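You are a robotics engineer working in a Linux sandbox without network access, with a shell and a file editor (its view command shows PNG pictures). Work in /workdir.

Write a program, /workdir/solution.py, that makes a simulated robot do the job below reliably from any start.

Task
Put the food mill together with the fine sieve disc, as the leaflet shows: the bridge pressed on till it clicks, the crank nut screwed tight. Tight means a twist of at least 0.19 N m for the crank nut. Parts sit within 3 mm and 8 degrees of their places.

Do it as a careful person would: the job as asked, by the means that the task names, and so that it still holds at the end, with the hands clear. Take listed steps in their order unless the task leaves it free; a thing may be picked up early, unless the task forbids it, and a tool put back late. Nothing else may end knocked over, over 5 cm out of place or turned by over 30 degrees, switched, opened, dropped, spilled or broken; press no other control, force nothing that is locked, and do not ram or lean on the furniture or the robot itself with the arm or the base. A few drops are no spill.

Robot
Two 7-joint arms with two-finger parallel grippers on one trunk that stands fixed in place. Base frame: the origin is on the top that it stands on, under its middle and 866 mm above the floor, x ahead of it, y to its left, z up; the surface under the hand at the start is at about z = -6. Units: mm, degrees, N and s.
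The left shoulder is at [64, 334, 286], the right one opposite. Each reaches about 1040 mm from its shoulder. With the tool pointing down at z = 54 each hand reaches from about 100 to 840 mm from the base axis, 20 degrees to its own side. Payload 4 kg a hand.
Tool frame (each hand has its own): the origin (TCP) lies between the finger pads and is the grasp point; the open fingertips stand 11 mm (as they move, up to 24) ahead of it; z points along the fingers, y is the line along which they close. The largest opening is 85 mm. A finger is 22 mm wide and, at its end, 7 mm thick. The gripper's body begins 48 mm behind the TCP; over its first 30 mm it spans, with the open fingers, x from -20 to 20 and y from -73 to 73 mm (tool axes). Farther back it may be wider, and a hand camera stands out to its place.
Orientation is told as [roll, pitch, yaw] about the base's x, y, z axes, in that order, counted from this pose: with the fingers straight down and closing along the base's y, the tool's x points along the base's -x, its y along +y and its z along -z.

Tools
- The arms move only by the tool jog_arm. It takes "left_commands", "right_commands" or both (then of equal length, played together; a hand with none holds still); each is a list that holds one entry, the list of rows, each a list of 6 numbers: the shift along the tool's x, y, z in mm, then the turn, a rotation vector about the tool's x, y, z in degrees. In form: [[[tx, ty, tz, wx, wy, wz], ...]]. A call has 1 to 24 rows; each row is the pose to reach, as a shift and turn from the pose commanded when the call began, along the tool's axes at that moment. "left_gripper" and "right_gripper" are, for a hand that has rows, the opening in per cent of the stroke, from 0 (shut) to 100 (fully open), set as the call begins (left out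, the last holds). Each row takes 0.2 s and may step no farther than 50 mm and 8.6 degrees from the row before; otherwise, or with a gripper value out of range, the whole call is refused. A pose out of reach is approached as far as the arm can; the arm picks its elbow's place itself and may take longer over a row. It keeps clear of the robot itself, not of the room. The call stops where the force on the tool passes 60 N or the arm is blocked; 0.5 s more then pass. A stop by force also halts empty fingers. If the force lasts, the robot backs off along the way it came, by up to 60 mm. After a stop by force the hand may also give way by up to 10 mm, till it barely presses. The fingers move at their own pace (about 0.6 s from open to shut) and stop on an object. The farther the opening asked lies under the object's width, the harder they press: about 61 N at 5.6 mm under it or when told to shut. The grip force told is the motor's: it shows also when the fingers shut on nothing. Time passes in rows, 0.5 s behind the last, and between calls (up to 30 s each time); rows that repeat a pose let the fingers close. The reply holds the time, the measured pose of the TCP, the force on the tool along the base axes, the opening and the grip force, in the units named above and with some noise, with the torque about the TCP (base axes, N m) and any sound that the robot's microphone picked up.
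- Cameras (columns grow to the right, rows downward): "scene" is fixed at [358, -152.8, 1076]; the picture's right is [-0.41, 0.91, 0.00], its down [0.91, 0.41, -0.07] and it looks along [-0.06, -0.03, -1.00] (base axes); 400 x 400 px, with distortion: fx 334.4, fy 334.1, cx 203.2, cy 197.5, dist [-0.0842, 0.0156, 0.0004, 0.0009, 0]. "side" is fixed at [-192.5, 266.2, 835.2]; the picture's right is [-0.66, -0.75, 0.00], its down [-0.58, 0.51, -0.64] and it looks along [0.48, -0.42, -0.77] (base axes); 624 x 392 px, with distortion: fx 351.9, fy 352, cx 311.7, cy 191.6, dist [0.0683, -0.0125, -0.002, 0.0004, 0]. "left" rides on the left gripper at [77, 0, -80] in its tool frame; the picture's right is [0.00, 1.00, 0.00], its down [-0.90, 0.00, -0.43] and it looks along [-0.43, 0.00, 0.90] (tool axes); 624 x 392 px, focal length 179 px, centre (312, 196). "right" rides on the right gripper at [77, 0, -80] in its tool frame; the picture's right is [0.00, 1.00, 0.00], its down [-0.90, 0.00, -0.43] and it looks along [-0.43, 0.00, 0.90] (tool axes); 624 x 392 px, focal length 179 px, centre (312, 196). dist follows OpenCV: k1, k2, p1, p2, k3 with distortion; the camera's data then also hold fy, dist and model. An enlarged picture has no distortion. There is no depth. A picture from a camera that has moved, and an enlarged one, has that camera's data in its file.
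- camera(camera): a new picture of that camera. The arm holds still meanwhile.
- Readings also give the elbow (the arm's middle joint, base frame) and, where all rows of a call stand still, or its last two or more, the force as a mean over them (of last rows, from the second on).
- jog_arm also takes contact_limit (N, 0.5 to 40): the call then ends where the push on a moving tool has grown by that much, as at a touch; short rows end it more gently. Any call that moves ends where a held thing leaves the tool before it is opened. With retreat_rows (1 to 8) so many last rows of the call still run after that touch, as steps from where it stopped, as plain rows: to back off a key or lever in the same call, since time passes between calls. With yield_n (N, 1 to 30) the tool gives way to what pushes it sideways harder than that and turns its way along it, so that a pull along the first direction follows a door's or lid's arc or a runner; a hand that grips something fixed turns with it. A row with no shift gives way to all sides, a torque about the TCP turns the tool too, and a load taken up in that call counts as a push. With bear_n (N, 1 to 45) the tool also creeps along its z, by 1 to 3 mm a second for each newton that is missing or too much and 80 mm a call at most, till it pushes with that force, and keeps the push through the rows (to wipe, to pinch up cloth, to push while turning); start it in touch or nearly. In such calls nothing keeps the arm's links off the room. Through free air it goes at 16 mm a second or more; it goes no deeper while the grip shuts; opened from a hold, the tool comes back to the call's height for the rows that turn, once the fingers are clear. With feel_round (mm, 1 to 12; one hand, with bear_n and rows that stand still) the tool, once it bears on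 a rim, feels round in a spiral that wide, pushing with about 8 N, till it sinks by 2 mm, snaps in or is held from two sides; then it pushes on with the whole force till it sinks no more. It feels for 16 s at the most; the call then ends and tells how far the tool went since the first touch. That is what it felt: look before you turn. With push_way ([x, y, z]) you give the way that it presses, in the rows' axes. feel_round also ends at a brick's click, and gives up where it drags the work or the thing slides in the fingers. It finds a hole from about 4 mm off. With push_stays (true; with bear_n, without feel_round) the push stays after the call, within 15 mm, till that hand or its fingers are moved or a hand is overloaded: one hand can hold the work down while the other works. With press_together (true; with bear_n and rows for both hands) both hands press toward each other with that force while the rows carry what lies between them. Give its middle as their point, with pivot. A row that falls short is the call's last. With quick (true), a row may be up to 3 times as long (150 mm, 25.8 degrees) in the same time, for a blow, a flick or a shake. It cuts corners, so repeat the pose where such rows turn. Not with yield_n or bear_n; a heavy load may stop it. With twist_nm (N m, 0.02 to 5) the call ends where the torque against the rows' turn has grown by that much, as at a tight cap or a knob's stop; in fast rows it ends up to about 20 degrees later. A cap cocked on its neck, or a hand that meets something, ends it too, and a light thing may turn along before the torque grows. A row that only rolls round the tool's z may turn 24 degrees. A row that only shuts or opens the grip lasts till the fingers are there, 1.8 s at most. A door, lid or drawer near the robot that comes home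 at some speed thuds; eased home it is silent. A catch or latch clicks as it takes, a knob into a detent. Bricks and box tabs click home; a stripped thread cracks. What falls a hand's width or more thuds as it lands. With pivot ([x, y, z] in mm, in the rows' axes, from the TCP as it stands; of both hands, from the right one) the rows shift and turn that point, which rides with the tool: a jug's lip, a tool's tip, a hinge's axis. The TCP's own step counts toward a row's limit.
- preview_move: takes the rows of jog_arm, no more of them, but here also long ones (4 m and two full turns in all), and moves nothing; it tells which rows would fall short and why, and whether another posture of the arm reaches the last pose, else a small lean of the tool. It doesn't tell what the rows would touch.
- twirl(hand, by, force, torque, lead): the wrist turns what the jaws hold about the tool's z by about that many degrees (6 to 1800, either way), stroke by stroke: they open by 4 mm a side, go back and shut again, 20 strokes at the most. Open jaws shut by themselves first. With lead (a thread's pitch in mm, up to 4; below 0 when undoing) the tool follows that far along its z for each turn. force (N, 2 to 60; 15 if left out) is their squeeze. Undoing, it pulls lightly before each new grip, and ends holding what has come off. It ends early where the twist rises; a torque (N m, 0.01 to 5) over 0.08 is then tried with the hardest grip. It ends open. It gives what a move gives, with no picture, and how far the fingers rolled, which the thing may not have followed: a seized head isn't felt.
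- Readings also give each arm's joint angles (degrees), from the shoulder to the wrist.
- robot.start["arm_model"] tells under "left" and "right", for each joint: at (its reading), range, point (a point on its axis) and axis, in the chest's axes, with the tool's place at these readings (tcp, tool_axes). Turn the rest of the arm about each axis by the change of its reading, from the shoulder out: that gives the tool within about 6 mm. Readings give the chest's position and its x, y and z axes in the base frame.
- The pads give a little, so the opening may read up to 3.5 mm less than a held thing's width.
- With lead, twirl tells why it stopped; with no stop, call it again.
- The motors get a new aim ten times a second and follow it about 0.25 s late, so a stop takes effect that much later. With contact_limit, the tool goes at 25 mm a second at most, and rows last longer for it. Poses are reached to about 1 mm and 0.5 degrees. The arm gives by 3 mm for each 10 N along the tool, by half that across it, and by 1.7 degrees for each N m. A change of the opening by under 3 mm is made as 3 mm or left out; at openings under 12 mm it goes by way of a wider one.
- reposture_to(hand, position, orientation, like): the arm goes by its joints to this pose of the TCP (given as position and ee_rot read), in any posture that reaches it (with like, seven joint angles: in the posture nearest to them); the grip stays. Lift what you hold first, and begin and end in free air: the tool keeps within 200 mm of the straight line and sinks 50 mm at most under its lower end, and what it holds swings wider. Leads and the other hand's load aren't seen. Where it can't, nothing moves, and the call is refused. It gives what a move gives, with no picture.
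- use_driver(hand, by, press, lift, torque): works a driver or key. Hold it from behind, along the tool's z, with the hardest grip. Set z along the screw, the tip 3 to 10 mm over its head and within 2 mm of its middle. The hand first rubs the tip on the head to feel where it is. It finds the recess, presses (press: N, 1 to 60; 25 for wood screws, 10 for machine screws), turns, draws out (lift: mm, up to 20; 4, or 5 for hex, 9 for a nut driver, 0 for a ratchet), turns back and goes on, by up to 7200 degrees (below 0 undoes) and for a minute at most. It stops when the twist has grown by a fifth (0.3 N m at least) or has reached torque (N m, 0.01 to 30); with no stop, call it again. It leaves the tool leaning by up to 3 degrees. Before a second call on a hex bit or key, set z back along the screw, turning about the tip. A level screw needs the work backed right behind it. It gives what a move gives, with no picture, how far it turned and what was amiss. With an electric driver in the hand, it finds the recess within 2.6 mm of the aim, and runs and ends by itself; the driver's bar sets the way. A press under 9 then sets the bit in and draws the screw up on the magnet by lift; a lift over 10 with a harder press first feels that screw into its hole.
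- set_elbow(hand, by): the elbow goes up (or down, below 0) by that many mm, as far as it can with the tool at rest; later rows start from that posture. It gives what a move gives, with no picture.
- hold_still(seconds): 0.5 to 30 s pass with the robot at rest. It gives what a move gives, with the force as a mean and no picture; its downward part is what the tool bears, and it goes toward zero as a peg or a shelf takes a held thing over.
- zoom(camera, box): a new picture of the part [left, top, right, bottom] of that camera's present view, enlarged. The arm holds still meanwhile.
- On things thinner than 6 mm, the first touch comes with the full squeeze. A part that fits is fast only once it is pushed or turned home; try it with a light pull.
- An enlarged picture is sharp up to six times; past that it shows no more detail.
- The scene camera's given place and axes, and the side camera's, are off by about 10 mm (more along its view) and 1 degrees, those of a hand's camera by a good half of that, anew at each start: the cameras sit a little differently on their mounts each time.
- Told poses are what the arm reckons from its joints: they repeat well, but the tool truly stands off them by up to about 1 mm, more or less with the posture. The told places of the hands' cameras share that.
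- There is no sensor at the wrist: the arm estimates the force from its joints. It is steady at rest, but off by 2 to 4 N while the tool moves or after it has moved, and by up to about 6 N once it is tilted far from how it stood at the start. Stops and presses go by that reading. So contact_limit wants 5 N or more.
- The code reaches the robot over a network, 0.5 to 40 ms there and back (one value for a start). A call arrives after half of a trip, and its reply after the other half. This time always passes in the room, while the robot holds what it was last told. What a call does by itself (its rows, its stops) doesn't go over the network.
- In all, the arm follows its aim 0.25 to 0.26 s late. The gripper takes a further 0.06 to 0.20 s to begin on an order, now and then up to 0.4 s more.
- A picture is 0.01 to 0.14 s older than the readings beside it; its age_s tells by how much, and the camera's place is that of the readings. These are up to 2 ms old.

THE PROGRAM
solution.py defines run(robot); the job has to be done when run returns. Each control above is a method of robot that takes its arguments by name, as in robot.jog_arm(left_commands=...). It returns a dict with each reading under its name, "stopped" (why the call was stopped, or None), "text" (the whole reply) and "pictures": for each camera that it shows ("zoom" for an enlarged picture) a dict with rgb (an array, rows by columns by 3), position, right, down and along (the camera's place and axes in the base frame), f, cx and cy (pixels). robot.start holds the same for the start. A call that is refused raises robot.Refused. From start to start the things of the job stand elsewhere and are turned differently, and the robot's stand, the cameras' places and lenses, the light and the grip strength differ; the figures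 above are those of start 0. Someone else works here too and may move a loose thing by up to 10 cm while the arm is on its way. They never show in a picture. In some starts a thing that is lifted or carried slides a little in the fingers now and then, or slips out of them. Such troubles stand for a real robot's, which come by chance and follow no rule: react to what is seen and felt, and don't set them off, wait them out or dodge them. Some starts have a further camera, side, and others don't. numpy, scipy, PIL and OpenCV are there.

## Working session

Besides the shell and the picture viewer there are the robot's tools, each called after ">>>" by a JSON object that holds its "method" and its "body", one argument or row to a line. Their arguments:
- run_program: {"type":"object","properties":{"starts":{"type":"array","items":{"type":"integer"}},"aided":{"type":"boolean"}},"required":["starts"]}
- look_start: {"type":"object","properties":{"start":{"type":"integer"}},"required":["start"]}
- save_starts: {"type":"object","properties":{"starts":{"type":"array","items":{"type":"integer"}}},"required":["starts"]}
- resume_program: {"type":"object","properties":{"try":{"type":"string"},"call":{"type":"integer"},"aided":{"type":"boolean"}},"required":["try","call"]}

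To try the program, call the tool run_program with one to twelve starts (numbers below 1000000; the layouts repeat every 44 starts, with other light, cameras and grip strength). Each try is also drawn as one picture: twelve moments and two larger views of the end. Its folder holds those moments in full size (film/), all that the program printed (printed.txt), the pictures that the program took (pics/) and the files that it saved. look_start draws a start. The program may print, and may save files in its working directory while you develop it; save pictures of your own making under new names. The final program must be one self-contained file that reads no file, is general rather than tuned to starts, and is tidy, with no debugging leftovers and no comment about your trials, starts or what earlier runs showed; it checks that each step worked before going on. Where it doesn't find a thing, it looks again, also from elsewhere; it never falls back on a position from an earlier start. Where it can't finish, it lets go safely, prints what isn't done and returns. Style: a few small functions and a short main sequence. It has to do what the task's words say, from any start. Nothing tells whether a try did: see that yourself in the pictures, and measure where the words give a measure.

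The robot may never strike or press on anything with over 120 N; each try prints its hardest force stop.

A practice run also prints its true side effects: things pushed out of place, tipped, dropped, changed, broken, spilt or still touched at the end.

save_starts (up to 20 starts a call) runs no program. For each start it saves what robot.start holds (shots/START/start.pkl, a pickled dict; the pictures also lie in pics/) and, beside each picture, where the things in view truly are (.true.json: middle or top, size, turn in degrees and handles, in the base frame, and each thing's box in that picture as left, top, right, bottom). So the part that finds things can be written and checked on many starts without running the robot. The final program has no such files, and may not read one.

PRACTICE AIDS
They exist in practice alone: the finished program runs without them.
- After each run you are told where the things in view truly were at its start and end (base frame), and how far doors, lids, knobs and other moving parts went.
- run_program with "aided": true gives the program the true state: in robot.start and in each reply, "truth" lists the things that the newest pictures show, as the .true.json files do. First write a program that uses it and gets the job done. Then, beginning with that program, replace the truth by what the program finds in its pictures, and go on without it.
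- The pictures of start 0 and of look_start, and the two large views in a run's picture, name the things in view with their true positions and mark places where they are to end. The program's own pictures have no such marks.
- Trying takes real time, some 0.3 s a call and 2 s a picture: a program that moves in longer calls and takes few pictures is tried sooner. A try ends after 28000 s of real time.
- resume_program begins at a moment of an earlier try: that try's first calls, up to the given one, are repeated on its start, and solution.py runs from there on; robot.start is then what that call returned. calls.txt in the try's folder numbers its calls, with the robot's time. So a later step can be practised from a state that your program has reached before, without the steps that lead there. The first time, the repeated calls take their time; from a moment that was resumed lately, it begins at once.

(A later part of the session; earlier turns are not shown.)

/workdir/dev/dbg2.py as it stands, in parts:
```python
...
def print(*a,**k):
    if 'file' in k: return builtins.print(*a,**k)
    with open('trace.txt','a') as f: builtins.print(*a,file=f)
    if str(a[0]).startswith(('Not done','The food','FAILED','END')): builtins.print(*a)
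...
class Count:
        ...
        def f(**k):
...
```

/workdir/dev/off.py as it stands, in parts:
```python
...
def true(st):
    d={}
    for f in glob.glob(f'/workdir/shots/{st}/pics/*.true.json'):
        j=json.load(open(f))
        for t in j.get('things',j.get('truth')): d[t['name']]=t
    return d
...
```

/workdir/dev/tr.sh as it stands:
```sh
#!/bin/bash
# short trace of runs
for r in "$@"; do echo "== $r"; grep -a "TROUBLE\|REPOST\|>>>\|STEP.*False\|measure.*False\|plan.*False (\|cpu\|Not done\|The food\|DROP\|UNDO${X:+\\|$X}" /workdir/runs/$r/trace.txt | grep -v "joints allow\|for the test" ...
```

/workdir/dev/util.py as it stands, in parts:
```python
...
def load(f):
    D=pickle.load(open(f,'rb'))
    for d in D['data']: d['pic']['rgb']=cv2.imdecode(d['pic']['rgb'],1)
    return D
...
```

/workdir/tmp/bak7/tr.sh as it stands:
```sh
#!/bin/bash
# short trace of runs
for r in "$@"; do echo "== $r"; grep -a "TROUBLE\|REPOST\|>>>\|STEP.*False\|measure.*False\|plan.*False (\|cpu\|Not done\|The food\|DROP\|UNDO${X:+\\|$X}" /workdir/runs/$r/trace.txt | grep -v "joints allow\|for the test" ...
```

>>> {"method": "run_program", "body": {
  "starts": [157,170,90,104,114]
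}}

```text
start 157: the program ran to its end; ended at 1811 s after 723 calls; force stops 0; side effects: none; picture: runs/047_start157/film.png
truly, at the start (base frame, mm): food mill pan middle [354.0, 102.0, 53.0], turned -104.0 degrees; fine sieve disc middle [297.0, 290.0, 25.0], turned 162.0 degrees; mill paddle middle [280.0, -82.0, 53.0], turned -40.0 degrees; mill crank middle [250.0, -201.0, 39.0], turned -104.0 degrees; mill bridge middle [355.0, -165.0, 23.0], turned -104.0 degrees; crank nut middle [108.0, -114.0, 8.0], turned -150.0 degrees; food mill leaflet middle [579.0, -101.0, 130.0], turned -110.0 degrees; nut mill crank middle [664.0, -240.0, 95.0], turned to 0.0 degrees (shut 0.0, open 360.0); food mill right board middle [269.0, -144.0, 17.0], turned -104.0 degrees; nutcracker lever middle [720.0, 169.0, 199.0], turned to -0.0 degrees (shut 0.0, open 62.0); hazelnut cup middle [189.0, -350.0, 35.0], turned -134.0 degrees
truly, at the end (base frame, mm): food mill pan middle [354.0, 104.0, 53.0], turned -104.0 degrees; fine sieve disc middle [397.0, 94.0, 41.0], turned 107.0 degrees; mill paddle middle [409.0, 90.0, 78.0], turned -106.0 degrees; mill crank middle [430.0, 87.0, 128.0], turned -10.0 degrees; mill bridge middle [398.0, 93.0, 101.0], turned -103.0 degrees; crank nut middle [399.0, 93.0, 125.0], turned -112.0 degrees; juice glass middle [410.0, 567.0, 40.0], turned 76.0 degrees; muesli bowl middle [349.0, -521.0, 24.0], turned 76.0 degrees; oat flaker crank middle [570.0, -608.0, 95.0], turned to 0.0 degrees (shut 0.0, open 360.0); oat cup middle [149.0, -505.0, 35.0], turned -134.0 degrees; raclette pan middle [378.0, 783.0, 9.0], turned -14.0 degrees; hazelnut cup middle [189.0, -350.0, 35.0], turned -134.0 degrees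; coarse sieve disc middle [492.0, 403.0, 25.0], turned -104.0 degrees; food mill left board middle [420.0, 366.0, 3.0], turned -104.0 degrees; raclette pan middle [473.0, 759.0, 9.0], turned -14.0 degrees; raclette cheese slice middle [280.0, 838.0, 6.0]
truly, parts that move: nut mill crank turns from 0 (shut) to 360 (open) degrees: 0 at the start, 0 to 0 on the way, 0 at the end; nutcracker lever turns from 0 (shut) to 62 (open) degrees: -0 at the start, -0 to -0 on the way, -0 at the end; oat flaker crank turns from 0 (shut) to 360 (open) degrees: 0 at the start, 0 to 0 on the way, 0 at the end; citrus press lever turns from 0 (shut) to 65 (open) degrees: -0 at the start, -0 to -0 on the way, -0 at the end
The food mill is put together.

start 170: the program ran to its end; ended at 1441 s after 641 calls; force stops 0; side effects: none; picture: runs/047_start170/film.png
truly, at the start (base frame, mm): food mill pan middle [332.0, 159.0, 44.0], turned -92.0 degrees; fine sieve disc middle [233.0, 417.0, 18.0], turned -58.0 degrees; mill paddle middle [318.0, -92.0, 44.0], turned 77.0 degrees; mill crank middle [284.0, -179.0, 32.0], turned -96.0 degrees; mill bridge middle [377.0, -126.0, 17.0], turned -96.0 degrees; crank nut middle [136.0, -175.0, 4.0], turned 62.0 degrees; nutcracker lever middle [681.0, 273.0, 217.0], turned to -0.0 degrees (shut 0.0, open 62.0); food mill leaflet middle [569.0, -8.0, 124.0], turned -96.0 degrees; citrus press lever middle [711.0, 521.0, 338.0], turned to -0.0 degrees (shut 0.0, open 65.0); nutcracker middle [647.0, 276.0, 32.0], turned -96.0 degrees; food mill right board middle [295.0, -118.0, 12.0], turned -96.0 degrees; coarse sieve disc middle [419.0, 473.0, 18.0], turned -96.0 degrees; food mill left board middle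 [348.0, 423.0, -3.0], turned -96.0 degrees; hazelnut cup middle [227.0, -319.0, 29.0], turned -126.0 degrees; citrus press middle [670.0, 525.0, 93.0], turned -96.0 degrees; muesli bowl middle [411.0, -464.0, 19.0], turned 84.0 degrees
truly, at the end (base frame, mm): food mill pan middle [332.0, 159.0, 44.0], turned -92.0 degrees; fine sieve disc middle [375.0, 158.0, 33.0], turned -130.0 degrees; mill paddle middle [386.0, 157.0, 68.0], turned -96.0 degrees; mill crank middle [406.0, 159.0, 115.0], turned 0.0 degrees; mill bridge middle [375.0, 158.0, 90.0], turned -92.0 degrees; crank nut middle [376.0, 158.0, 113.0], turned 51.0 degrees; juice glass middle [308.0, 621.0, 35.0], turned 84.0 degrees; oat cup middle [211.0, -479.0, 29.0], turned -126.0 degrees; muesli bowl middle [411.0, -464.0, 19.0], turned 84.0 degrees; coarse sieve disc middle [419.0, 473.0, 18.0], turned -96.0 degrees; citrus press lever middle [711.0, 521.0, 338.0], turned to -0.0 degrees (shut 0.0, open 65.0); food mill left board middle [348.0, 423.0, -3.0], turned -96.0 degrees; hazelnut cup middle [227.0, -319.0, 29.0], turned -126.0 degrees
truly, parts that move: nutcracker lever turns from 0 (shut) to 62 (open) degrees: -0 at the start, -0 to -0 on the way, -0 at the end; citrus press lever turns from 0 (shut) to 65 (open) degrees: -0 at the start, -0 to -0 on the way, -0 at the end; oat flaker crank turns from 0 (shut) to 360 (open) degrees: 0 at the start, 0 to 0 on the way, 0 at the end
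The food mill is put together.

start 90: the program ran to its end; ended at 1080 s after 508 calls; force stops 0; side effects: none; picture: runs/047_start90/film.png
truly, at the start (base frame, mm): food mill pan middle [319.0, 1.0, 53.0], turned -83.0 degrees; fine sieve disc middle [151.0, 210.0, 25.0], turned 109.0 degrees; mill paddle middle [314.0, -216.0, 60.0], turned -62.0 degrees; mill crank middle [371.0, -338.0, 40.0], turned -82.0 degrees; mill bridge middle [450.0, -262.0, 24.0], turned -82.0 degrees; crank nut middle [218.0, -376.0, 4.0], turned 14.0 degrees; nutcracker lever middle [643.0, 198.0, 213.0], turned to -0.0 degrees (shut 0.0, open 62.0); food mill leaflet middle [598.0, -97.0, 130.0], turned -82.0 degrees; hazelnut cup middle [349.0, -486.0, 35.0], turned -112.0 degrees; muesli bowl middle [563.0, -582.0, 27.0], turned 98.0 degrees; oat cup middle [372.0, -644.0, 35.0], turned -112.0 degrees; food mill right board middle [366.0, -274.0, 18.0], turned -82.0 degrees; nutcracker middle [611.0, 193.0, 36.0], turned -82.0 degrees; nut mill crank middle [745.0, -201.0, 95.0], turned to 0.0 degrees (shut 0.0, open 360.0)
truly, at the end (base frame, mm): food mill pan middle [318.0, 2.0, 53.0], turned -83.0 degrees; fine sieve disc middle [362.0, 7.0, 41.0], turned -127.0 degrees; mill paddle middle [375.0, 8.0, 77.0], turned -85.0 degrees; mill crank middle [396.0, 13.0, 127.0], turned 10.0 degrees; mill bridge middle [363.0, 7.0, 100.0], turned 97.0 degrees; crank nut middle [365.0, 8.0, 125.0], turned -54.0 degrees; citrus press lever middle [610.0, 446.0, 321.0], turned to -0.0 degrees (shut 0.0, open 65.0); oat cup middle [372.0, -644.0, 35.0], turned -112.0 degrees; hazelnut cup middle [349.0, -486.0, 35.0], turned -112.0 degrees;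 spinner lid middle [570.0, 733.0, 157.0], turned to -0.0 degrees (shut 0.0, open 100.0); raclette pan middle [281.0, 661.0, 9.0], turned 8.0 degrees; juice glass middle [200.0, 446.0, 42.0], turned 98.0 degrees; raclette pan middle [378.0, 676.0, 9.0], turned 8.0 degrees; raclette pan middle [184.0, 647.0, 9.0], turned 8.0 degrees; spinner basket middle [572.0, 733.0, 80.0], turned to -0.0 degrees (shut 0.0, open 360.0); muesli bowl middle [563.0, -582.0, 27.0], turned 98.0 degrees
truly, parts that move: nutcracker lever turns from 0 (shut) to 62 (open) degrees: -0 at the start, -0 to -0 on the way, -0 at the end; nut mill crank turns from 0 (shut) to 360 (open) degrees: 0 at the start, 0 to 0 on the way, 0 at the end; citrus press lever turns from 0 (shut) to 65 (open) degrees: -0 at the start, -0 to -0 on the way, -0 at the end; spinner lid turns from 0 (shut) to 100 (open) degrees: -0 at the start, -0 to -0 on the way, -0 at the end; spinner basket turns from 0 (shut) to 360 (open) degrees: -0 at the start, -0 to -0 on the way, -0 at the end; salad spinner crank turns from 0 (shut) to 360 (open) degrees: -0 at the start, -0 to -0 on the way, -0 at the end
The food mill is put together.

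start 104: the program ran to its end; ended at 1348 s after 506 calls; force stops 0; side effects: none; picture: runs/047_start104/film.png
truly, at the start (base frame, mm): food mill pan middle [347.0, 76.0, 43.0], turned -96.0 degrees; fine sieve disc middle [290.0, 388.0, 18.0], turned 110.0 degrees; mill paddle middle [352.0, -115.0, 43.0], turned -122.0 degrees; mill crank middle [319.0, -246.0, 31.0], turned -99.0 degrees; mill bridge middle [411.0, -198.0, 15.0], turned -99.0 degrees; crank nut middle [176.0, -200.0, -3.0], turned 78.0 degrees; food mill leaflet middle [597.0, -138.0, 123.0], turned -100.0 degrees; nutcracker lever middle [742.0, 181.0, 217.0], turned to -0.0 degrees (shut 0.0, open 62.0); nut mill crank middle [716.0, -230.0, 87.0], turned to 0.0 degrees (shut 0.0, open 360.0); food mill right board middle [333.0, -185.0, 10.0], turned -99.0 degrees; food mill left board middle [406.0, 351.0, -4.0], turned -97.0 degrees; coarse sieve disc middle [476.0, 400.0, 18.0], turned -97.0 degrees; nutcracker middle [709.0, 187.0, 31.0], turned -99.0 degrees; hazelnut cup middle [253.0, -382.0, 28.0], turned -129.0 degrees; muesli bowl middle [428.0, -538.0, 18.0], turned 81.0 degrees
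truly, at the end (base frame, mm): food mill pan middle [347.0, 76.0, 43.0], turned -96.0 degrees; fine sieve disc middle [390.0, 71.0, 32.0], turned 41.0 degrees; mill paddle middle [395.0, -3.0, 4.0], turned 47.0 degrees; mill crank middle [319.0, -246.0, 31.0], turned -99.0 degrees; mill bridge middle [411.0, -198.0, 15.0], turned -99.0 degrees; crank nut middle [176.0, -200.0, -3.0], turned 78.0 degrees; juice glass middle [391.0, 552.0, 31.0], turned 81.0 degrees; oat cup middle [227.0, -540.0, 28.0], turned -129.0 degrees; muesli bowl middle [428.0, -538.0, 18.0], turned 81.0 degrees; hazelnut cup middle [253.0, -382.0, 28.0], turned -129.0 degrees; raclette pan middle [340.0, 764.0, 1.0], turned -9.0 degrees; raclette pan middle [437.0, 748.0, 1.0], turned -9.0 degrees; coarse sieve disc middle [476.0, 400.0, 18.0], turned -97.0 degrees; oat flaker crank middle [656.0, -605.0, 87.0], turned to 0.0 degrees (shut 0.0, open 360.0); food mill left board middle [406.0, 351.0, -4.0], turned -97.0 degrees
truly, parts that move: nutcracker lever turns from 0 (shut) to 62 (open) degrees: -0 at the start, -0 to -0 on the way, -0 at the end; nut mill crank turns from 0 (shut) to 360 (open) degrees: 0 at the start, 0 to 0 on the way, 0 at the end; oat flaker crank turns from 0 (shut) to 360 (open) degrees: 0 at the start, 0 to 0 on the way, 0 at the end; citrus press lever turns from 0 (shut) to 65 (open) degrees: -0 at the start, -0 to -0 on the way, -0 at the end
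Not done: put in the paddle; put on the bridge; press the bridge till it clicks; put on the crank; put on the crank nut; have the pan in its place; screw the crank nut tight; turn the crank away from the handle

start 114: the program ran to its end; ended at 1201 s after 570 calls; force stops 0; side effects: none; picture: runs/047_start114/film.png
truly, at the start (base frame, mm): food mill pan middle [280.0, 142.0, 48.0], turned -94.0 degrees; fine sieve disc middle [190.0, 361.0, 24.0], turned 157.0 degrees; mill paddle middle [252.0, -78.0, 49.0], turned 54.0 degrees; mill crank middle [243.0, -198.0, 38.0], turned -96.0 degrees; mill bridge middle [342.0, -145.0, 23.0], turned -96.0 degrees; crank nut middle [101.0, -196.0, 15.0], turned 98.0 degrees; nutcracker lever middle [639.0, 252.0, 200.0], turned to -0.0 degrees (shut 0.0, open 62.0); food mill leaflet middle [524.0, -22.0, 129.0], turned -96.0 degrees; nut mill crank middle [640.0, -160.0, 94.0], turned to 0.0 degrees (shut 0.0, open 360.0); food mill right board middle [255.0, -136.0, 18.0], turned -96.0 degrees; citrus press lever middle [674.0, 500.0, 331.0], turned to -0.0 degrees (shut 0.0, open 65.0); nutcracker middle [609.0, 255.0, 33.0], turned -96.0 degrees; food mill left board middle [321.0, 400.0, 3.0], turned -94.0 degrees; hazelnut cup middle [185.0, -336.0, 34.0], turned -126.0 degrees; coarse sieve disc middle [383.0, 452.0, 24.0], turned -94.0 degrees
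truly, at the end (base frame, mm): food mill pan middle [280.0, 144.0, 48.0], turned -100.0 degrees; fine sieve disc middle [321.0, 137.0, 37.0], turned -3.0 degrees; mill paddle middle [333.0, 136.0, 72.0], turned -99.0 degrees; mill crank middle [353.0, 136.0, 119.0], turned -3.0 degrees; mill bridge middle [322.0, 137.0, 93.0], turned 80.0 degrees; crank nut middle [323.0, 137.0, 116.0], turned 162.0 degrees; juice glass middle [275.0, 603.0, 36.0], turned 84.0 degrees; muesli bowl middle [369.0, -483.0, 26.0], turned 84.0 degrees; citrus press lever middle [674.0, 500.0, 331.0], turned to -0.0 degrees (shut 0.0, open 65.0); oat cup middle [168.0, -496.0, 34.0], turned -126.0 degrees; coarse sieve disc middle [383.0, 452.0, 24.0], turned -94.0 degrees; oat flaker crank middle [599.0, -538.0, 94.0], turned to 0.0 degrees (shut 0.0, open 360.0); food mill left board middle [321.0, 400.0, 3.0], turned -94.0 degrees; raclette pan middle [310.0, 802.0, 8.0], turned -6.0 degrees; raclette pan middle [408.0, 791.0, 8.0], turned -6.0 degrees; hazelnut cup middle [185.0, -336.0, 34.0], turned -126.0 degrees
truly, parts that move: nutcracker lever turns from 0 (shut) to 62 (open) degrees: -0 at the start, -0 to -0 on the way, -0 at the end; nut mill crank turns from 0 (shut) to 360 (open) degrees: 0 at the start, 0 to 0 on the way, 0 at the end; citrus press lever turns from 0 (shut) to 65 (open) degrees: -0 at the start, -0 to -0 on the way, -0 at the end; oat flaker crank turns from 0 (shut) to 360 (open) degrees: 0 at the start, 0 to 0 on the way, 0 at the end
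The food mill is put together.
```

```bash
cd /workdir; bash dev/tr.sh 047_start157 047_start170 047_start90 047_start114 | grep -v "feel_round\|jog_arm 8\|jog_arm 15 \(stopped\|push\)" | cut -c1-150; echo; grep -av "joints allow" runs/047_start104/trace.txt | sed -n '/STEP put in the fine/,$p' | cut -c1-200 | head -70
```

```text
== 047_start157
[ 663 #186] TROUBLE the pan is nowhere to be seen 
 >>> [ 1186 #398] jog_arm 25 heard: snap
The food mill is put together.
cpu 985
== 047_start170
 >>> [ 221 #94] jog_arm heard: thud
 >>> [ 221 #94] jog_arm stopped in row 4 (left hand): the held thing left the tool; the commanded pose is now the measured one
[ 222 #94] TROUBLE it slipped out of the fingers 
[ 236 #103] measure disc False [(212), (113)]
 >>> [ 589 #251] jog_arm 15 heard: snap
[ 723 #308] measure nut False [-0.07, 0.1, -0.08]
[ 822 #326] plan nut False ('right', ([-7.6, 13.2, 24.3]), 'lean 25/52 cost 8.9', '[ 139.4 -178.5 0.8] up[-0.72 0.41 0.56] h-120.0
[ 849 #335] TROUBLE something is in the way of the fingers 
[ 922 #360] plan nut False ('right', ([-2.9, 16.4, 21.6]), 'lean 23/51 cost 31.1', '[ 138.2 -176.3 -2.3] up[-0.68 0.48 0.55] h-125
The food mill is put together.
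cpu 478
== 047_start90
 >>> [ 503 #215] jog_arm heard: snap
The food mill is put together.
cpu 328
== 047_start114
 >>> [ 523 #215] jog_arm 25 heard: snap
The food mill is put together.
cpu 333

[  257 #117] STEP put in the fine sieve disc True
[  257 #117] sightings [([340, -119, 12], 0.84), ([289, 392, 11], 0.7), ([281, 424, 47], 0.57), ([471, 398, 9], 0.56)]
[  296 #123] measure paddle True
[  296 #123] plan paddle True ('right', array([ 0. ,  0. , 53.5]), 'lean 21/0 cost 0.6', '[ 339.7 -121.3   12. ] up[ 2.9 20.5] h-122.0', '->', '[389.5  72.3  35.1] up[0. 0.] h0.0')
   fit [  315 #130] still_there paddle 0.92 [ 340.6 -121.8   11.8] up[ 2.9 20.5] h-121.9 d [-0.2  1.  -0.3  0.  -0.1  0.1]
   fit [  327 #138] check_load paddle 0.75 [ 340.3 -123.1   40.5] up[ 2.8 20.9] h-121.8 d [ 0.3  0.6 -1.9  0.3  0.  -0.6]
[  327 #138] picked paddle 14.0 of 14.1 slid [ 0.3  0.6 -1.9  0.3  0.  -0.6]
   >>> [  327 #139] jog_arm  stopped in row 6 (right hand): the held thing left the tool; the commanded pose is now the measured one
[  329 #139] TROUBLE it slipped out of the fingers ['insert', 'hover', 'travel', 'rise', 'move', 'jog', '_n', 'note']
put in the paddle: it slipped out of the fingers
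[  343 #148] measure paddle False
[  361 #158] sightings [([414, -18, 28], 0.75), ([385, 44, 5], 0.63)]
[  400 #164] measure paddle True
   fit [  410 #170] review pan 0.65 [390.4  72.6  88.4] up[ 0.3 -0.3] h-96.1 d [-0.4  0.9  0.7  0.   0.   0.1]
   fit [  410 #170] review disc 0.86 [389.2  71.8  17.9] up[1.3 0.4] h84.3 d [-0.7  0.5 -2.5  1.1  0.6 -0.3]
[  416 #173] plan paddle False ('right', array([-43.4,  -2.4,  11. ]), 'lean 46/26 cost 9.3', '[414.4 -19.7  31. ] up[-0.65  0.6  -0.47] h46.6', '->', '[370.   0. 280.] up[0. 1. 0.] h0.0')
[  416 #173] plan paddle True ('left', array([ 0. ,  0. , 53.5]), 'lean 118/0 cost 0.2', '[414.4 -19.7  31. ] up[-0.65  0.6  -0.47] h46.6', '->', '[390.4  72.6  35.8] up[0. 0.] h0.0')
   fit [  437 #177] still_there paddle 0.14 [418.6 -19.2  25.9] up[-0.65  0.6  -0.47] h45.8 d [ 3.4  5.7  0.  -0.   0.   1.5]
[  437 #177] TROUBLE it has been moved ['attempt', 'put_on', '<genexpr>', 'bring', 'pick', 'grasp']
put in the paddle: it has been moved
[  455 #187] measure paddle True
   fit [  465 #193] review pan 0.64 [390.   69.7  87.8] up[ 0.3 -0.3] h-95.9 d [ 2.9 -0.2 -0.6  0.  -0.   0.2]
   fit [  465 #193] review disc 0.88 [389.3  71.5  16.7] up[0.8 0.7] h84.1 d [ 2.6 -0.3 -0.6 -0.4  0.2 -0.4]
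[  470 #196] plan paddle False ('left', array([-47.9,   0.6,  10.6]), 'lean 58/45 cost 12.6', '[414.1 -20.   30.2] up[-0.65  0.6  -0.46] h46.4', '->', '[370.   0. 280.] up[ 0. -1.  0.] h-135.0')
[  470 #196] plan paddle True ('right', array([ 0. ,  0. , 53.5]), 'lean 118/0 cost 0.3', '[414.1 -20.   30.2] up[-0.65  0.6  -0.46] h46.4', '->', '[390.   69.7  35.2] up[0. 0.] h0.0')
   >>> [  498 #201] jog_arm  left hand out of reach, approached as far as the arm can: row 1 (row 1: the arm would meet the robot's body; short by 17.0 mm and 2.0 degrees)
   >>> [  520 #205] jog_arm  left hand out of reach, approached as far as the arm can: row 1 (row 1: the arm would meet the robot's body; short by 10.0 mm and 1.0 degrees)
   >>> [  521 #206] jog_arm  left hand out of reach, approached as far as the arm can: row 1 (row 1: the arm would meet the robot's body; short by 30.0 mm and 0.0 degrees)
[  523 #206] TROUBLE the left hand did not get to its place ['attempt', 'put_on', '<genexpr>', 'bring', 'pick', 'grasp', 'travel']
put in the paddle: the left hand did not get to its place
[  539 #216] measure paddle True
   fit [  548 #222] review pan 0.79 [389.7  71.9  88.9] up[ 0.3 -0.2] h-96.1 d [-2.2 -0.5  1.1 -0.  -0.  -0.2]
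   fit [  548 #222] review disc 0.84 [388.7  71.4  20.1] up[1.2 1.1] h83.8 d [-2.3  0.1  2.2  0.3  0.4 -0.1]
[  555 #225] TROUBLE no hand can take it as it lies ['run', 'attempt', 'put_on', '<genexpr>', 'bring', 'choose']
put in the paddle: no hand can take it as it lies
[  592 #231] measure paddle True
   fit [  601 #237] review pan 0.87 [389.5  71.9  88.7] up[ 0.3 -0.2] h-96.1 d [ 0.1 -0.2 -0.2 -0.  -0.  -0. ]
   fit [  601 #237] review disc 0.85 [388.6  71.6  20.8] up[0.6 0. ] h83.8 d [ 0.3 -0.   1.  -0.5 -1.1 -0. ]
[  606 #240] plan paddle False ('right', array([-43.4,  -2.4,  11. ]), 'lean 43/26 cost 9.1', '[413.8 -19.9  33.9] up[-0.67  0.59 -0.45] h46.9', '->', '[370.   0. 280.] up[0. 1. 0.] h0.0')
[  606 #240] plan paddle True ('left', array([ 0. ,  0. , 53.5]), 'lean 117/0 cost 0.2', '[413.8 -19.9  33.9] up[-0.67  0.59 -0.45] h46.9', '->', '[389.5  71.9  36.2] up[0. 0.] h0.0')
   fit [  647 #249] still_there paddle 0.14 [414.7 -20.6  32. ] up[-0.67  0.59 -0.45] h48.5 d [ 0.2  2.2 -0.1 -0.1  0.  -3.5]
[  647 #249] TROUBLE it has been moved ['attempt', 'put_on', '<genexpr>', 'bring', 'pick', 'grasp']
put in the paddle: it has been moved
[  665 #259] measure paddle True
   fit [  675 #265] review pan 0.71 [389.6  71.9  86.4] up[ 0.4 -0.2] h-96.2 d [-0.1  0.  -2.3 -0.  -0.1 -0.1]
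   fit [  675 #265] review disc 0.86 [389.1  71.8  17.4] up[0.7 0.3] h84.5 d [ 0.2 -0.5 -1.1  0.1  0.3  0.9]
[  682 #268] plan paddle False ('left', array([-47.9,   0.6,  10.6]), 'lean 57/45 cost 12.5', '[414.2 -19.6  30.6] up[-0.66  0.6  -0.46] h46.7', '->', '[370.   0. 280.] up[ 0. -1.  0.] h-135.0')
[  682 #268] plan paddle True ('right', array([ 0. ,  0. , 53.5]), 'lean 118/0 cost 0.3', '[414.2 -19.6  30.6] up[-0.66  0.6  -0.46] h46.7', '->', '[389.6  71.9  33.8] up[0. 0.] h0.0')
   >>> [  711 #274] jog_arm  left hand out of reach, approached as far as the arm can: row 1 (row 1: the arm would meet the robot's body; short by 28.0 mm and 0.0 degrees)
[  711 #274] TROUBLE the left hand did not get to its place ['attempt', 'put_on', '<genexpr>', 'bring', 'pick', 'grasp', 'travel']
put in the paddle: the left hand did not get to its place
   >>> [  713 #276] jog_arm  left hand out of reach, approached as far as the arm can: row 6 (row 6: the arm would meet the robot's body; short by 7.0 mm and 0.0 degrees)
[  727 #284] measure paddle True
   fit [  736 #290] review pan 0.80 [389.7  71.9  88.4] up[ 0.3 -0.1] h-96.2 d [ 0.   0.1  2.   0.  -0.   0.1]
   fit [  736 #290] review disc 0.87 [388.8  71.6  20.7] up[ 0.5 -0.3] h83.7 d [-0.2  0.5  1.3 -0.2 -0.7 -0.9]
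[  743 #293] TROUBLE no hand can take it as it lies ['run', 'attempt', 'put_on', '<genexpr>', 'bring', 'choose']
put in the paddle: no hand can take it as it lies
[  781 #299] measure paddle True
   fit [  790 #305] review pan 0.87 [389.6  71.9  89. ] up[ 0.3 -0.1] h-96.1 d [-0.1 -0.1  0.5  0.  -0.   0. ]
   fit [  790 #305] review disc 0.87 [388.6  71.7  21.5] up[ 0.3 -0.3] h83.2 d [ 0.   0.1  0.3 -0.2 -0.1 -0.5]
[  797 #308] plan paddle False ('right', array([-43.4,  -2.4,  11. ]), 'lean 44/26 cost 9.2', '[413.6 -19.9  33.6] up[-0.67  0.59 -0.45] h46.9', '->', '[370.   0. 280.] up[0. 1. 0.] h0.0')
[  797 #308] plan paddle True ('left', array([ 0. ,  0. , 53.5]), 'lean 117/0 cost 0.2', '[413.6 -19.9  33.6] up[-0.67  0.59 -0.45] h46.9', '->', '[389.6  71.9  36.4] up[0. 0.] h0.0')
   fit [  835 #317] still_there paddle 0.21 [414.1 -19.1  34.3] up[-0.67  0.59 -0.46] h48.5 d [ 0.9 -0.7 -0.2 -0.1 -0.1 -3.4]
[  835 #317] TROUBLE it has been moved ['attempt', 'put_on', '<genexpr>', 'bring', 'pick', 'grasp']
put in the paddle: it has been moved
[  854 #327] measure paddle True
   fit [  862 #333] review pan 0.63 [390.8  70.1  87.8] up[ 0.3 -0.1] h-95.9 d [ 1.7  1.4 -1.2  0.   0.   0.2]
   fit [  862 #333] review disc 0.75 [389.   73.8  23.1] up[ 1.1 -1.3] h81.7 d [ 3.9  1.4  2.7  1.  -0.8 -1.8]
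[  867 #336] TROUBLE no hand can take it as it lies ['run', 'attempt', 'put_on', '<genexpr>', 'bring', 'choose']
put in the paddle: no hand can take it as it lies
```

```bash
cd /workdir && grep -av "joints allow" runs/047_start157/trace.txt | sed '/STEP find the pan/q' | grep -v "sightings \[\]" | cut -c1-200 | head -40; python3 - <<'E'
import cv2,glob,numpy as np
r='/workdir/runs/047_start104/'
print([f[len(r):] for f in sorted(glob.glob(r+'ov1[5-9]*'))])
a=cv2.imread(r+'ov177_still_there_paddle.jpg');b=cv2.imread(r+'ov170_review_disc.jpg')
c=cv2.imread(sorted(glob.glob('/workdir/runs/047_start157/ov*calib*'))[0])
cv2.imwrite('/workdir/tmp/a.png',np.vstack([np.hstack([a,b]),c]))
E
```

```text
[   72 #49] sightings [([398, 89, 105], 0.82)]
   fit [  123 #60] calibrate pan 0.40 [397.7  90.3  93.1] up[-0.  0.] h-105.0 d [ -0.2  -1.3 -12.5   0.   -0.   -0.6]
[  123 #60] calibrate right False scale 0.960 table 0.0 mount [ 0.28  6.18 -5.52  1.28 -0.04 -0.45]  [0.99 1.   0.99]
[  663 #186] TROUBLE the pan is nowhere to be seen ['_run_module_as_main', '_run_code', '<module>', 'run', 'run', 'attempt', 'get_bearings']
find the pan: the pan is nowhere to be seen
[  763 #235] sightings [([397, 90, 105], 0.82)]
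   fit [  815 #246] calibrate pan 0.54 [397.2  89.4  99.1] up[-0.1  0.1] h-104.0 d [ 0.8 -0.  -6.2  0.  -0.   0.5]
[  815 #246] calibrate right True scale 0.986 table -1.8 mount [ 0.9   4.19 -4.67  0.3  -0.33 -0.37] [398.2  90.6  97.1] up[-0.1  0.1] h-104.2 [0.99 1.   0.99]
   fit [  849 #260] calibrate pan 0.56 [398.6  91.3  92.4] up[-0.   0.1] h-104.0 d [-0.7  0.2 -4.6 -0.   0.   0.2]
[  849 #260] calibrate left True scale 0.988 table -2.6 mount [-5.26  1.88 18.66  0.37 -0.2  -0.47] [398.1  90.9  96.5] up[-0.   0.1] h-104.1 [0.98 1.   0.97]
[  849 #260] STEP find the pan True
['ov170_review_disc.jpg', 'ov177_still_there_paddle.jpg', 'ov193_review_disc.jpg']
```

View /workdir/tmp/a.png

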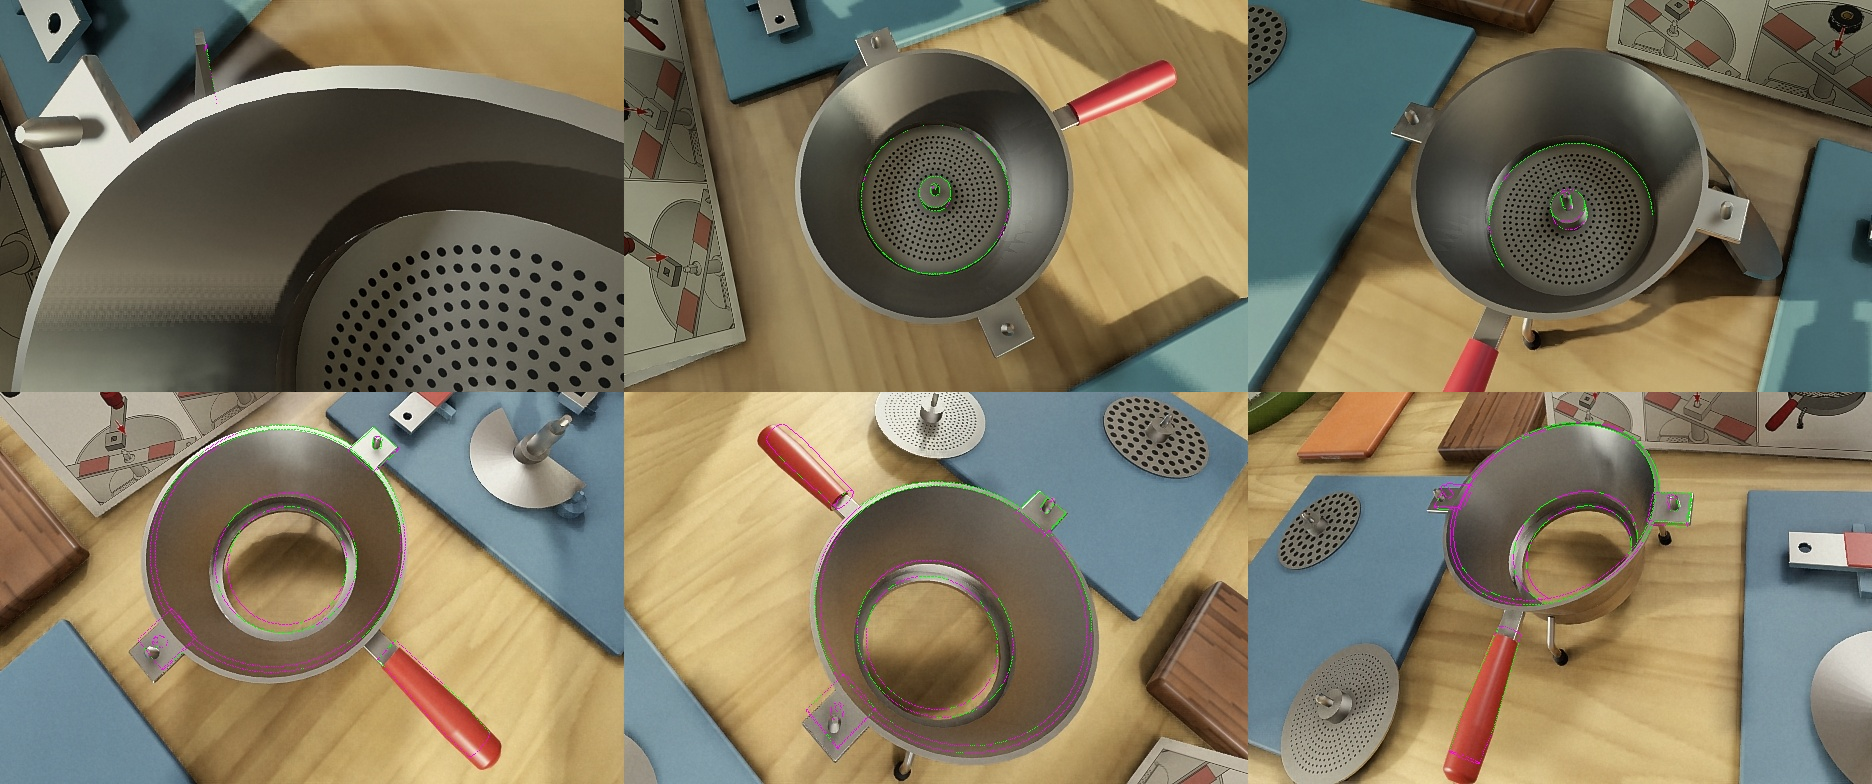

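```bash
cd /workdir && sed -i "s/in open(f).read()\]/in open(f).read() and os.path.exists(f[:-9]+'fits.pkl')]/" tmp/c2.py && time python3 tmp/c2.py 2>&1 | tail -30
```

```text
multiprocessing.pool.RemoteTraceback: 
"""
Traceback (most recent call last):
  File "/workdir/tmp/c2.py", line 14, in one
    T,sc=fit(views,pan,f['T0']@enlarged(size),leeway('pan',12,20,6))
         ~~~^^^^^^^^^^^^^^^^^^^^^^^^^^^^^^^^^^^^^^^^^^^^^^^^^^^^^^^^
  File "<string>", line 161, in fit
AttributeError: 'dict' object has no attribute 'middle'
"""

The above exception was the direct cause of the following exception:

Traceback (most recent call last):
  File "/workdir/tmp/c2.py", line 26, in <module>
    for r in P.imap(one,runs):
             ~~~~~~^^^^^^^^^^
AttributeError: 'dict' object has no attribute 'middle'
real	0m1.864s
user	0m2.609s
sys	0m0.314s
```

```bash
cd /workdir && sed -i "s/pan=shapes_of(0.96);/pan=shapes_of(0.96)['pan'];/" tmp/c2.py && time python3 tmp/c2.py 2>&1 | tail -30
```

```text
03213 0.997 rot told 0.46 fing 0.20 | 0.37>0.53 s-0.033 e0.3/0.13 | 0.52>0.84 s+0.001 e0.0/0.00 | 0.78>0.84 s+0.002 e0.0/0.00
03220 0.980 rot told 0.22 fing 0.41 | 0.47>0.85 s-0.001 e0.0/0.02 | 0.79>0.85 s-0.000 e0.0/0.00 | 0.56>0.85 s-0.000 e0.0/0.01
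03235 0.967 rot told 0.56 fing 1.08 | 0.57>0.60 s-0.023 e1.5/0.67 | 0.46>0.88 s-0.005 e0.0/0.00 | 0.39>0.54 s-0.005 e1.9/0.86
03561 0.947 rot told 0.18 fing 0.18 | 0.55>0.88 s+0.003 e0.0/0.02 | 0.88>0.88 s+0.004 e0.0/0.00 | 0.51>0.88 s+0.004 e0.0/0.01
03562 0.963 rot told 0.73 fing 0.15 | 0.56>0.88 s-0.001 e0.0/0.01 | 0.88>0.88 s-0.000 e0.0/0.00 | 0.53>0.88 s-0.000 e0.0/0.01
03565 0.945 rot told 0.51 fing 0.27 | 0.62>0.87 s+0.002 e0.0/0.01 | 0.86>0.87 s+0.002 e0.0/0.00 | 0.53>0.87 s+0.003 e0.0/0.01
03583 0.957 rot told 0.55 fing 0.51 | 0.44>0.52 s-0.024 e0.3/0.13 | 0.68>0.87 s-0.001 e0.0/0.00 | 0.55>0.87 s+0.000 e0.0/0.01
037105 0.945 rot told 0.45 fing 0.28 | 0.81>0.84 s+0.001 e0.3/0.11 | 0.58>0.84 s+0.002 e0.2/0.08 | 0.45>0.61 s+0.004 e1.2/0.54
037109 0.943 rot told 0.67 fing 0.50 | 0.82>0.86 s+0.003 e0.0/0.01 | 0.52>0.86 s+0.004 e0.0/0.00 | 0.40>0.50 s+0.020 e1.2/0.53
03779 0.961 rot told 0.09 fing 0.13 | 0.54>0.87 s-0.000 e0.0/0.00 | 0.87>0.87 s+0.000 e0.0/0.00 | 0.50>0.88 s+0.001 e0.0/0.02
03784 0.978 rot told 0.72 fing 0.31 | 0.39>0.53 s-0.019 e0.1/0.07 | 0.52>0.86 s+0.006 e0.0/0.00 | 0.78>0.86 s+0.006 e0.0/0.01
03795 0.946 rot told 0.40 fing 0.54 | 0.48>0.86 s+0.002 e0.1/0.05 | 0.70>0.88 s+0.004 e0.0/0.00 | 0.59>0.89 s+0.002 e0.4/0.20
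03796 0.955 rot told 0.69 fing 0.28 | 0.54>0.87 s-0.002 e0.0/0.01 | 0.60>0.87 s-0.001 e0.0/0.00 | 0.47>0.87 s-0.001 e0.0/0.01
047104 0.939 rot told 0.93 fing 0.15 | 0.57>0.86 s+0.012 e0.0/0.01 | 0.85>0.85 s+0.012 e0.0/0.00 | 0.54>0.86 s+0.012 e0.0/0.00
047114 0.919 rot told 0.38 fing 0.11 | 0.86>0.86 s+0.010 e0.0/0.00 | 0.51>0.86 s+0.010 e0.0/0.00 | 0.38>0.52 s+0.038 e0.2/0.11
047157 0.988 rot told 0.58 fing 1.02 | 0.32>0.44 s-0.030 e1.3/0.62 | 0.40>0.53 s-0.012 e1.4/0.67 | 0.52>0.69 s+0.006 e1.3/0.63
047170 0.941 rot told 0.53 fing 0.05 | 0.85>0.85 s-0.003 e0.0/0.02 | 0.58>0.85 s-0.002 e0.0/0.00 | 0.45>0.56 s+0.025 e0.1/0.06
04790 0.979 rot told 0.76 fing 0.21 | 0.42>0.56 s-0.030 e0.4/0.22 | 0.53>0.88 s+0.005 e0.0/0.00 | 0.88>0.88 s+0.006 e0.0/0.01
real	1m27.525s
user	2m46.510s
sys	0m1.273s
```

```bash
cd /workdir && for r in runs/0{32,35,37,47}_*; do st=${r##*start}; echo -n "$st "; grep -a "calibrate .* True" $r/trace.txt | sed 's/.*calibrate \(.\)[a-z]* True scale \([0-9.]*\) table \([-0-9.]*\) mount \[[^]]*\] \[\([^]]*\)\].*/\1 \2 \3 [\4]/' | tr -s ' ' | tr '\n' ' '; python3 - <<E
import glob,json
for f in glob.glob('/workdir/shots/%d/pics/*.true.json'%($st%44)):
    j=json.load(open(f))
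    for t in j.get('things',j.get('truth')):
        if t['name']=='food mill pan': p=t
print('| true %.3f %.3f'%(p['size'][0]/208,p['size'][1]/255.4),p['centre'][2]-p['size'][2]/2)
E
done
```

```text
13 r 0.998 -1.5 [379.9 156.9 98.6] l 0.997 -1.5 [380.1 157.1 98.5] | true 1.000 1.002 -2.0
20 r 0.980 -9.4 [328.3 -16.4 88.9] l 0.980 -9.3 [328.7 -16.9 89. ] | true 0.981 0.983 -9.0
35 r 0.962 -9.7 [355.8 -28.7 86.8] l 0.967 -11.2 [355.9 -29.6 85.8] | true 0.962 0.967 -9.0
61 r 0.951 -3.2 [378.5 15. 92.2] l 0.947 -1.7 [378.3 16.1 93.3] | true 0.952 0.955 -2.0
62 r 0.963 -6.7 [381.4 54.9 89.9] l 0.963 -6.7 [381.1 55.1 89.9] | true 0.962 0.967 -6.0
65 r 0.947 -8.6 [335.5 104.5 86.3] l 0.945 -8.9 [335.8 103.5 85.9] | true 0.947 0.951 -9.0
83 r 0.956 -2.3 [256.4 90.4 93.6] l 0.957 -3.9 [255.9 89.1 92.1] | true 0.957 0.959 -2.5
105 r 0.950 -2.1 [377.4 15.5 93.2] l 0.945 -0.1 [376.9 16.4 94.7] | true 0.952 0.955 -2.0
109 r 0.947 -8.9 [335.3 103.8 86. ] l 0.943 -7.5 [334.8 104.1 87. ] | true 0.947 0.951 -9.0
79 r 0.962 -8.7 [356.1 -30.3 87.7] l 0.961 -8.8 [355.7 -29.4 87.6] | true 0.962 0.967 -9.0
84 r 0.984 -5.4 [319.4 201.9 93.3] l 0.978 -2.9 [318.9 201.8 95.2] | true 0.981 0.987 -4.0
95 r 0.950 -2.8 [418.5 117.4 92.5] l 0.946 -2.1 [417.1 117.1 92.8] | true 0.947 0.951 -2.0
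96 r 0.954 -10.3 [406.1 179.1 85.3] l 0.955 -11.8 [406.6 177.7 83.9] | true 0.952 0.955 -9.0
104 r 0.951 -11.0 [390. 72. 84.4] l 0.939 -6.1 [388.8 72.4 88. ] | true 0.947 0.951 -10.0
114 r 0.929 -4.7 [322.1 139.4 88.5] l 0.919 0.0 [320.9 139.3 92.2] | true 0.928 0.932 -4.0
157 r 0.986 -1.8 [398.2 90.6 97.1] l 0.988 -2.6 [398.1 90.9 96.5] | true 0.986 0.991 -2.5
170 r 0.939 -8.0 [374.2 158.2 86.1] l 0.941 -9.3 [375.1 156.8 85.1] | true 0.938 0.944 -8.5
90 r 0.985 -2.5 [363.6 6.7 96.3] l 0.979 -0.4 [363.2 7.5 97.8] | true 0.986 0.991 -2.0
```

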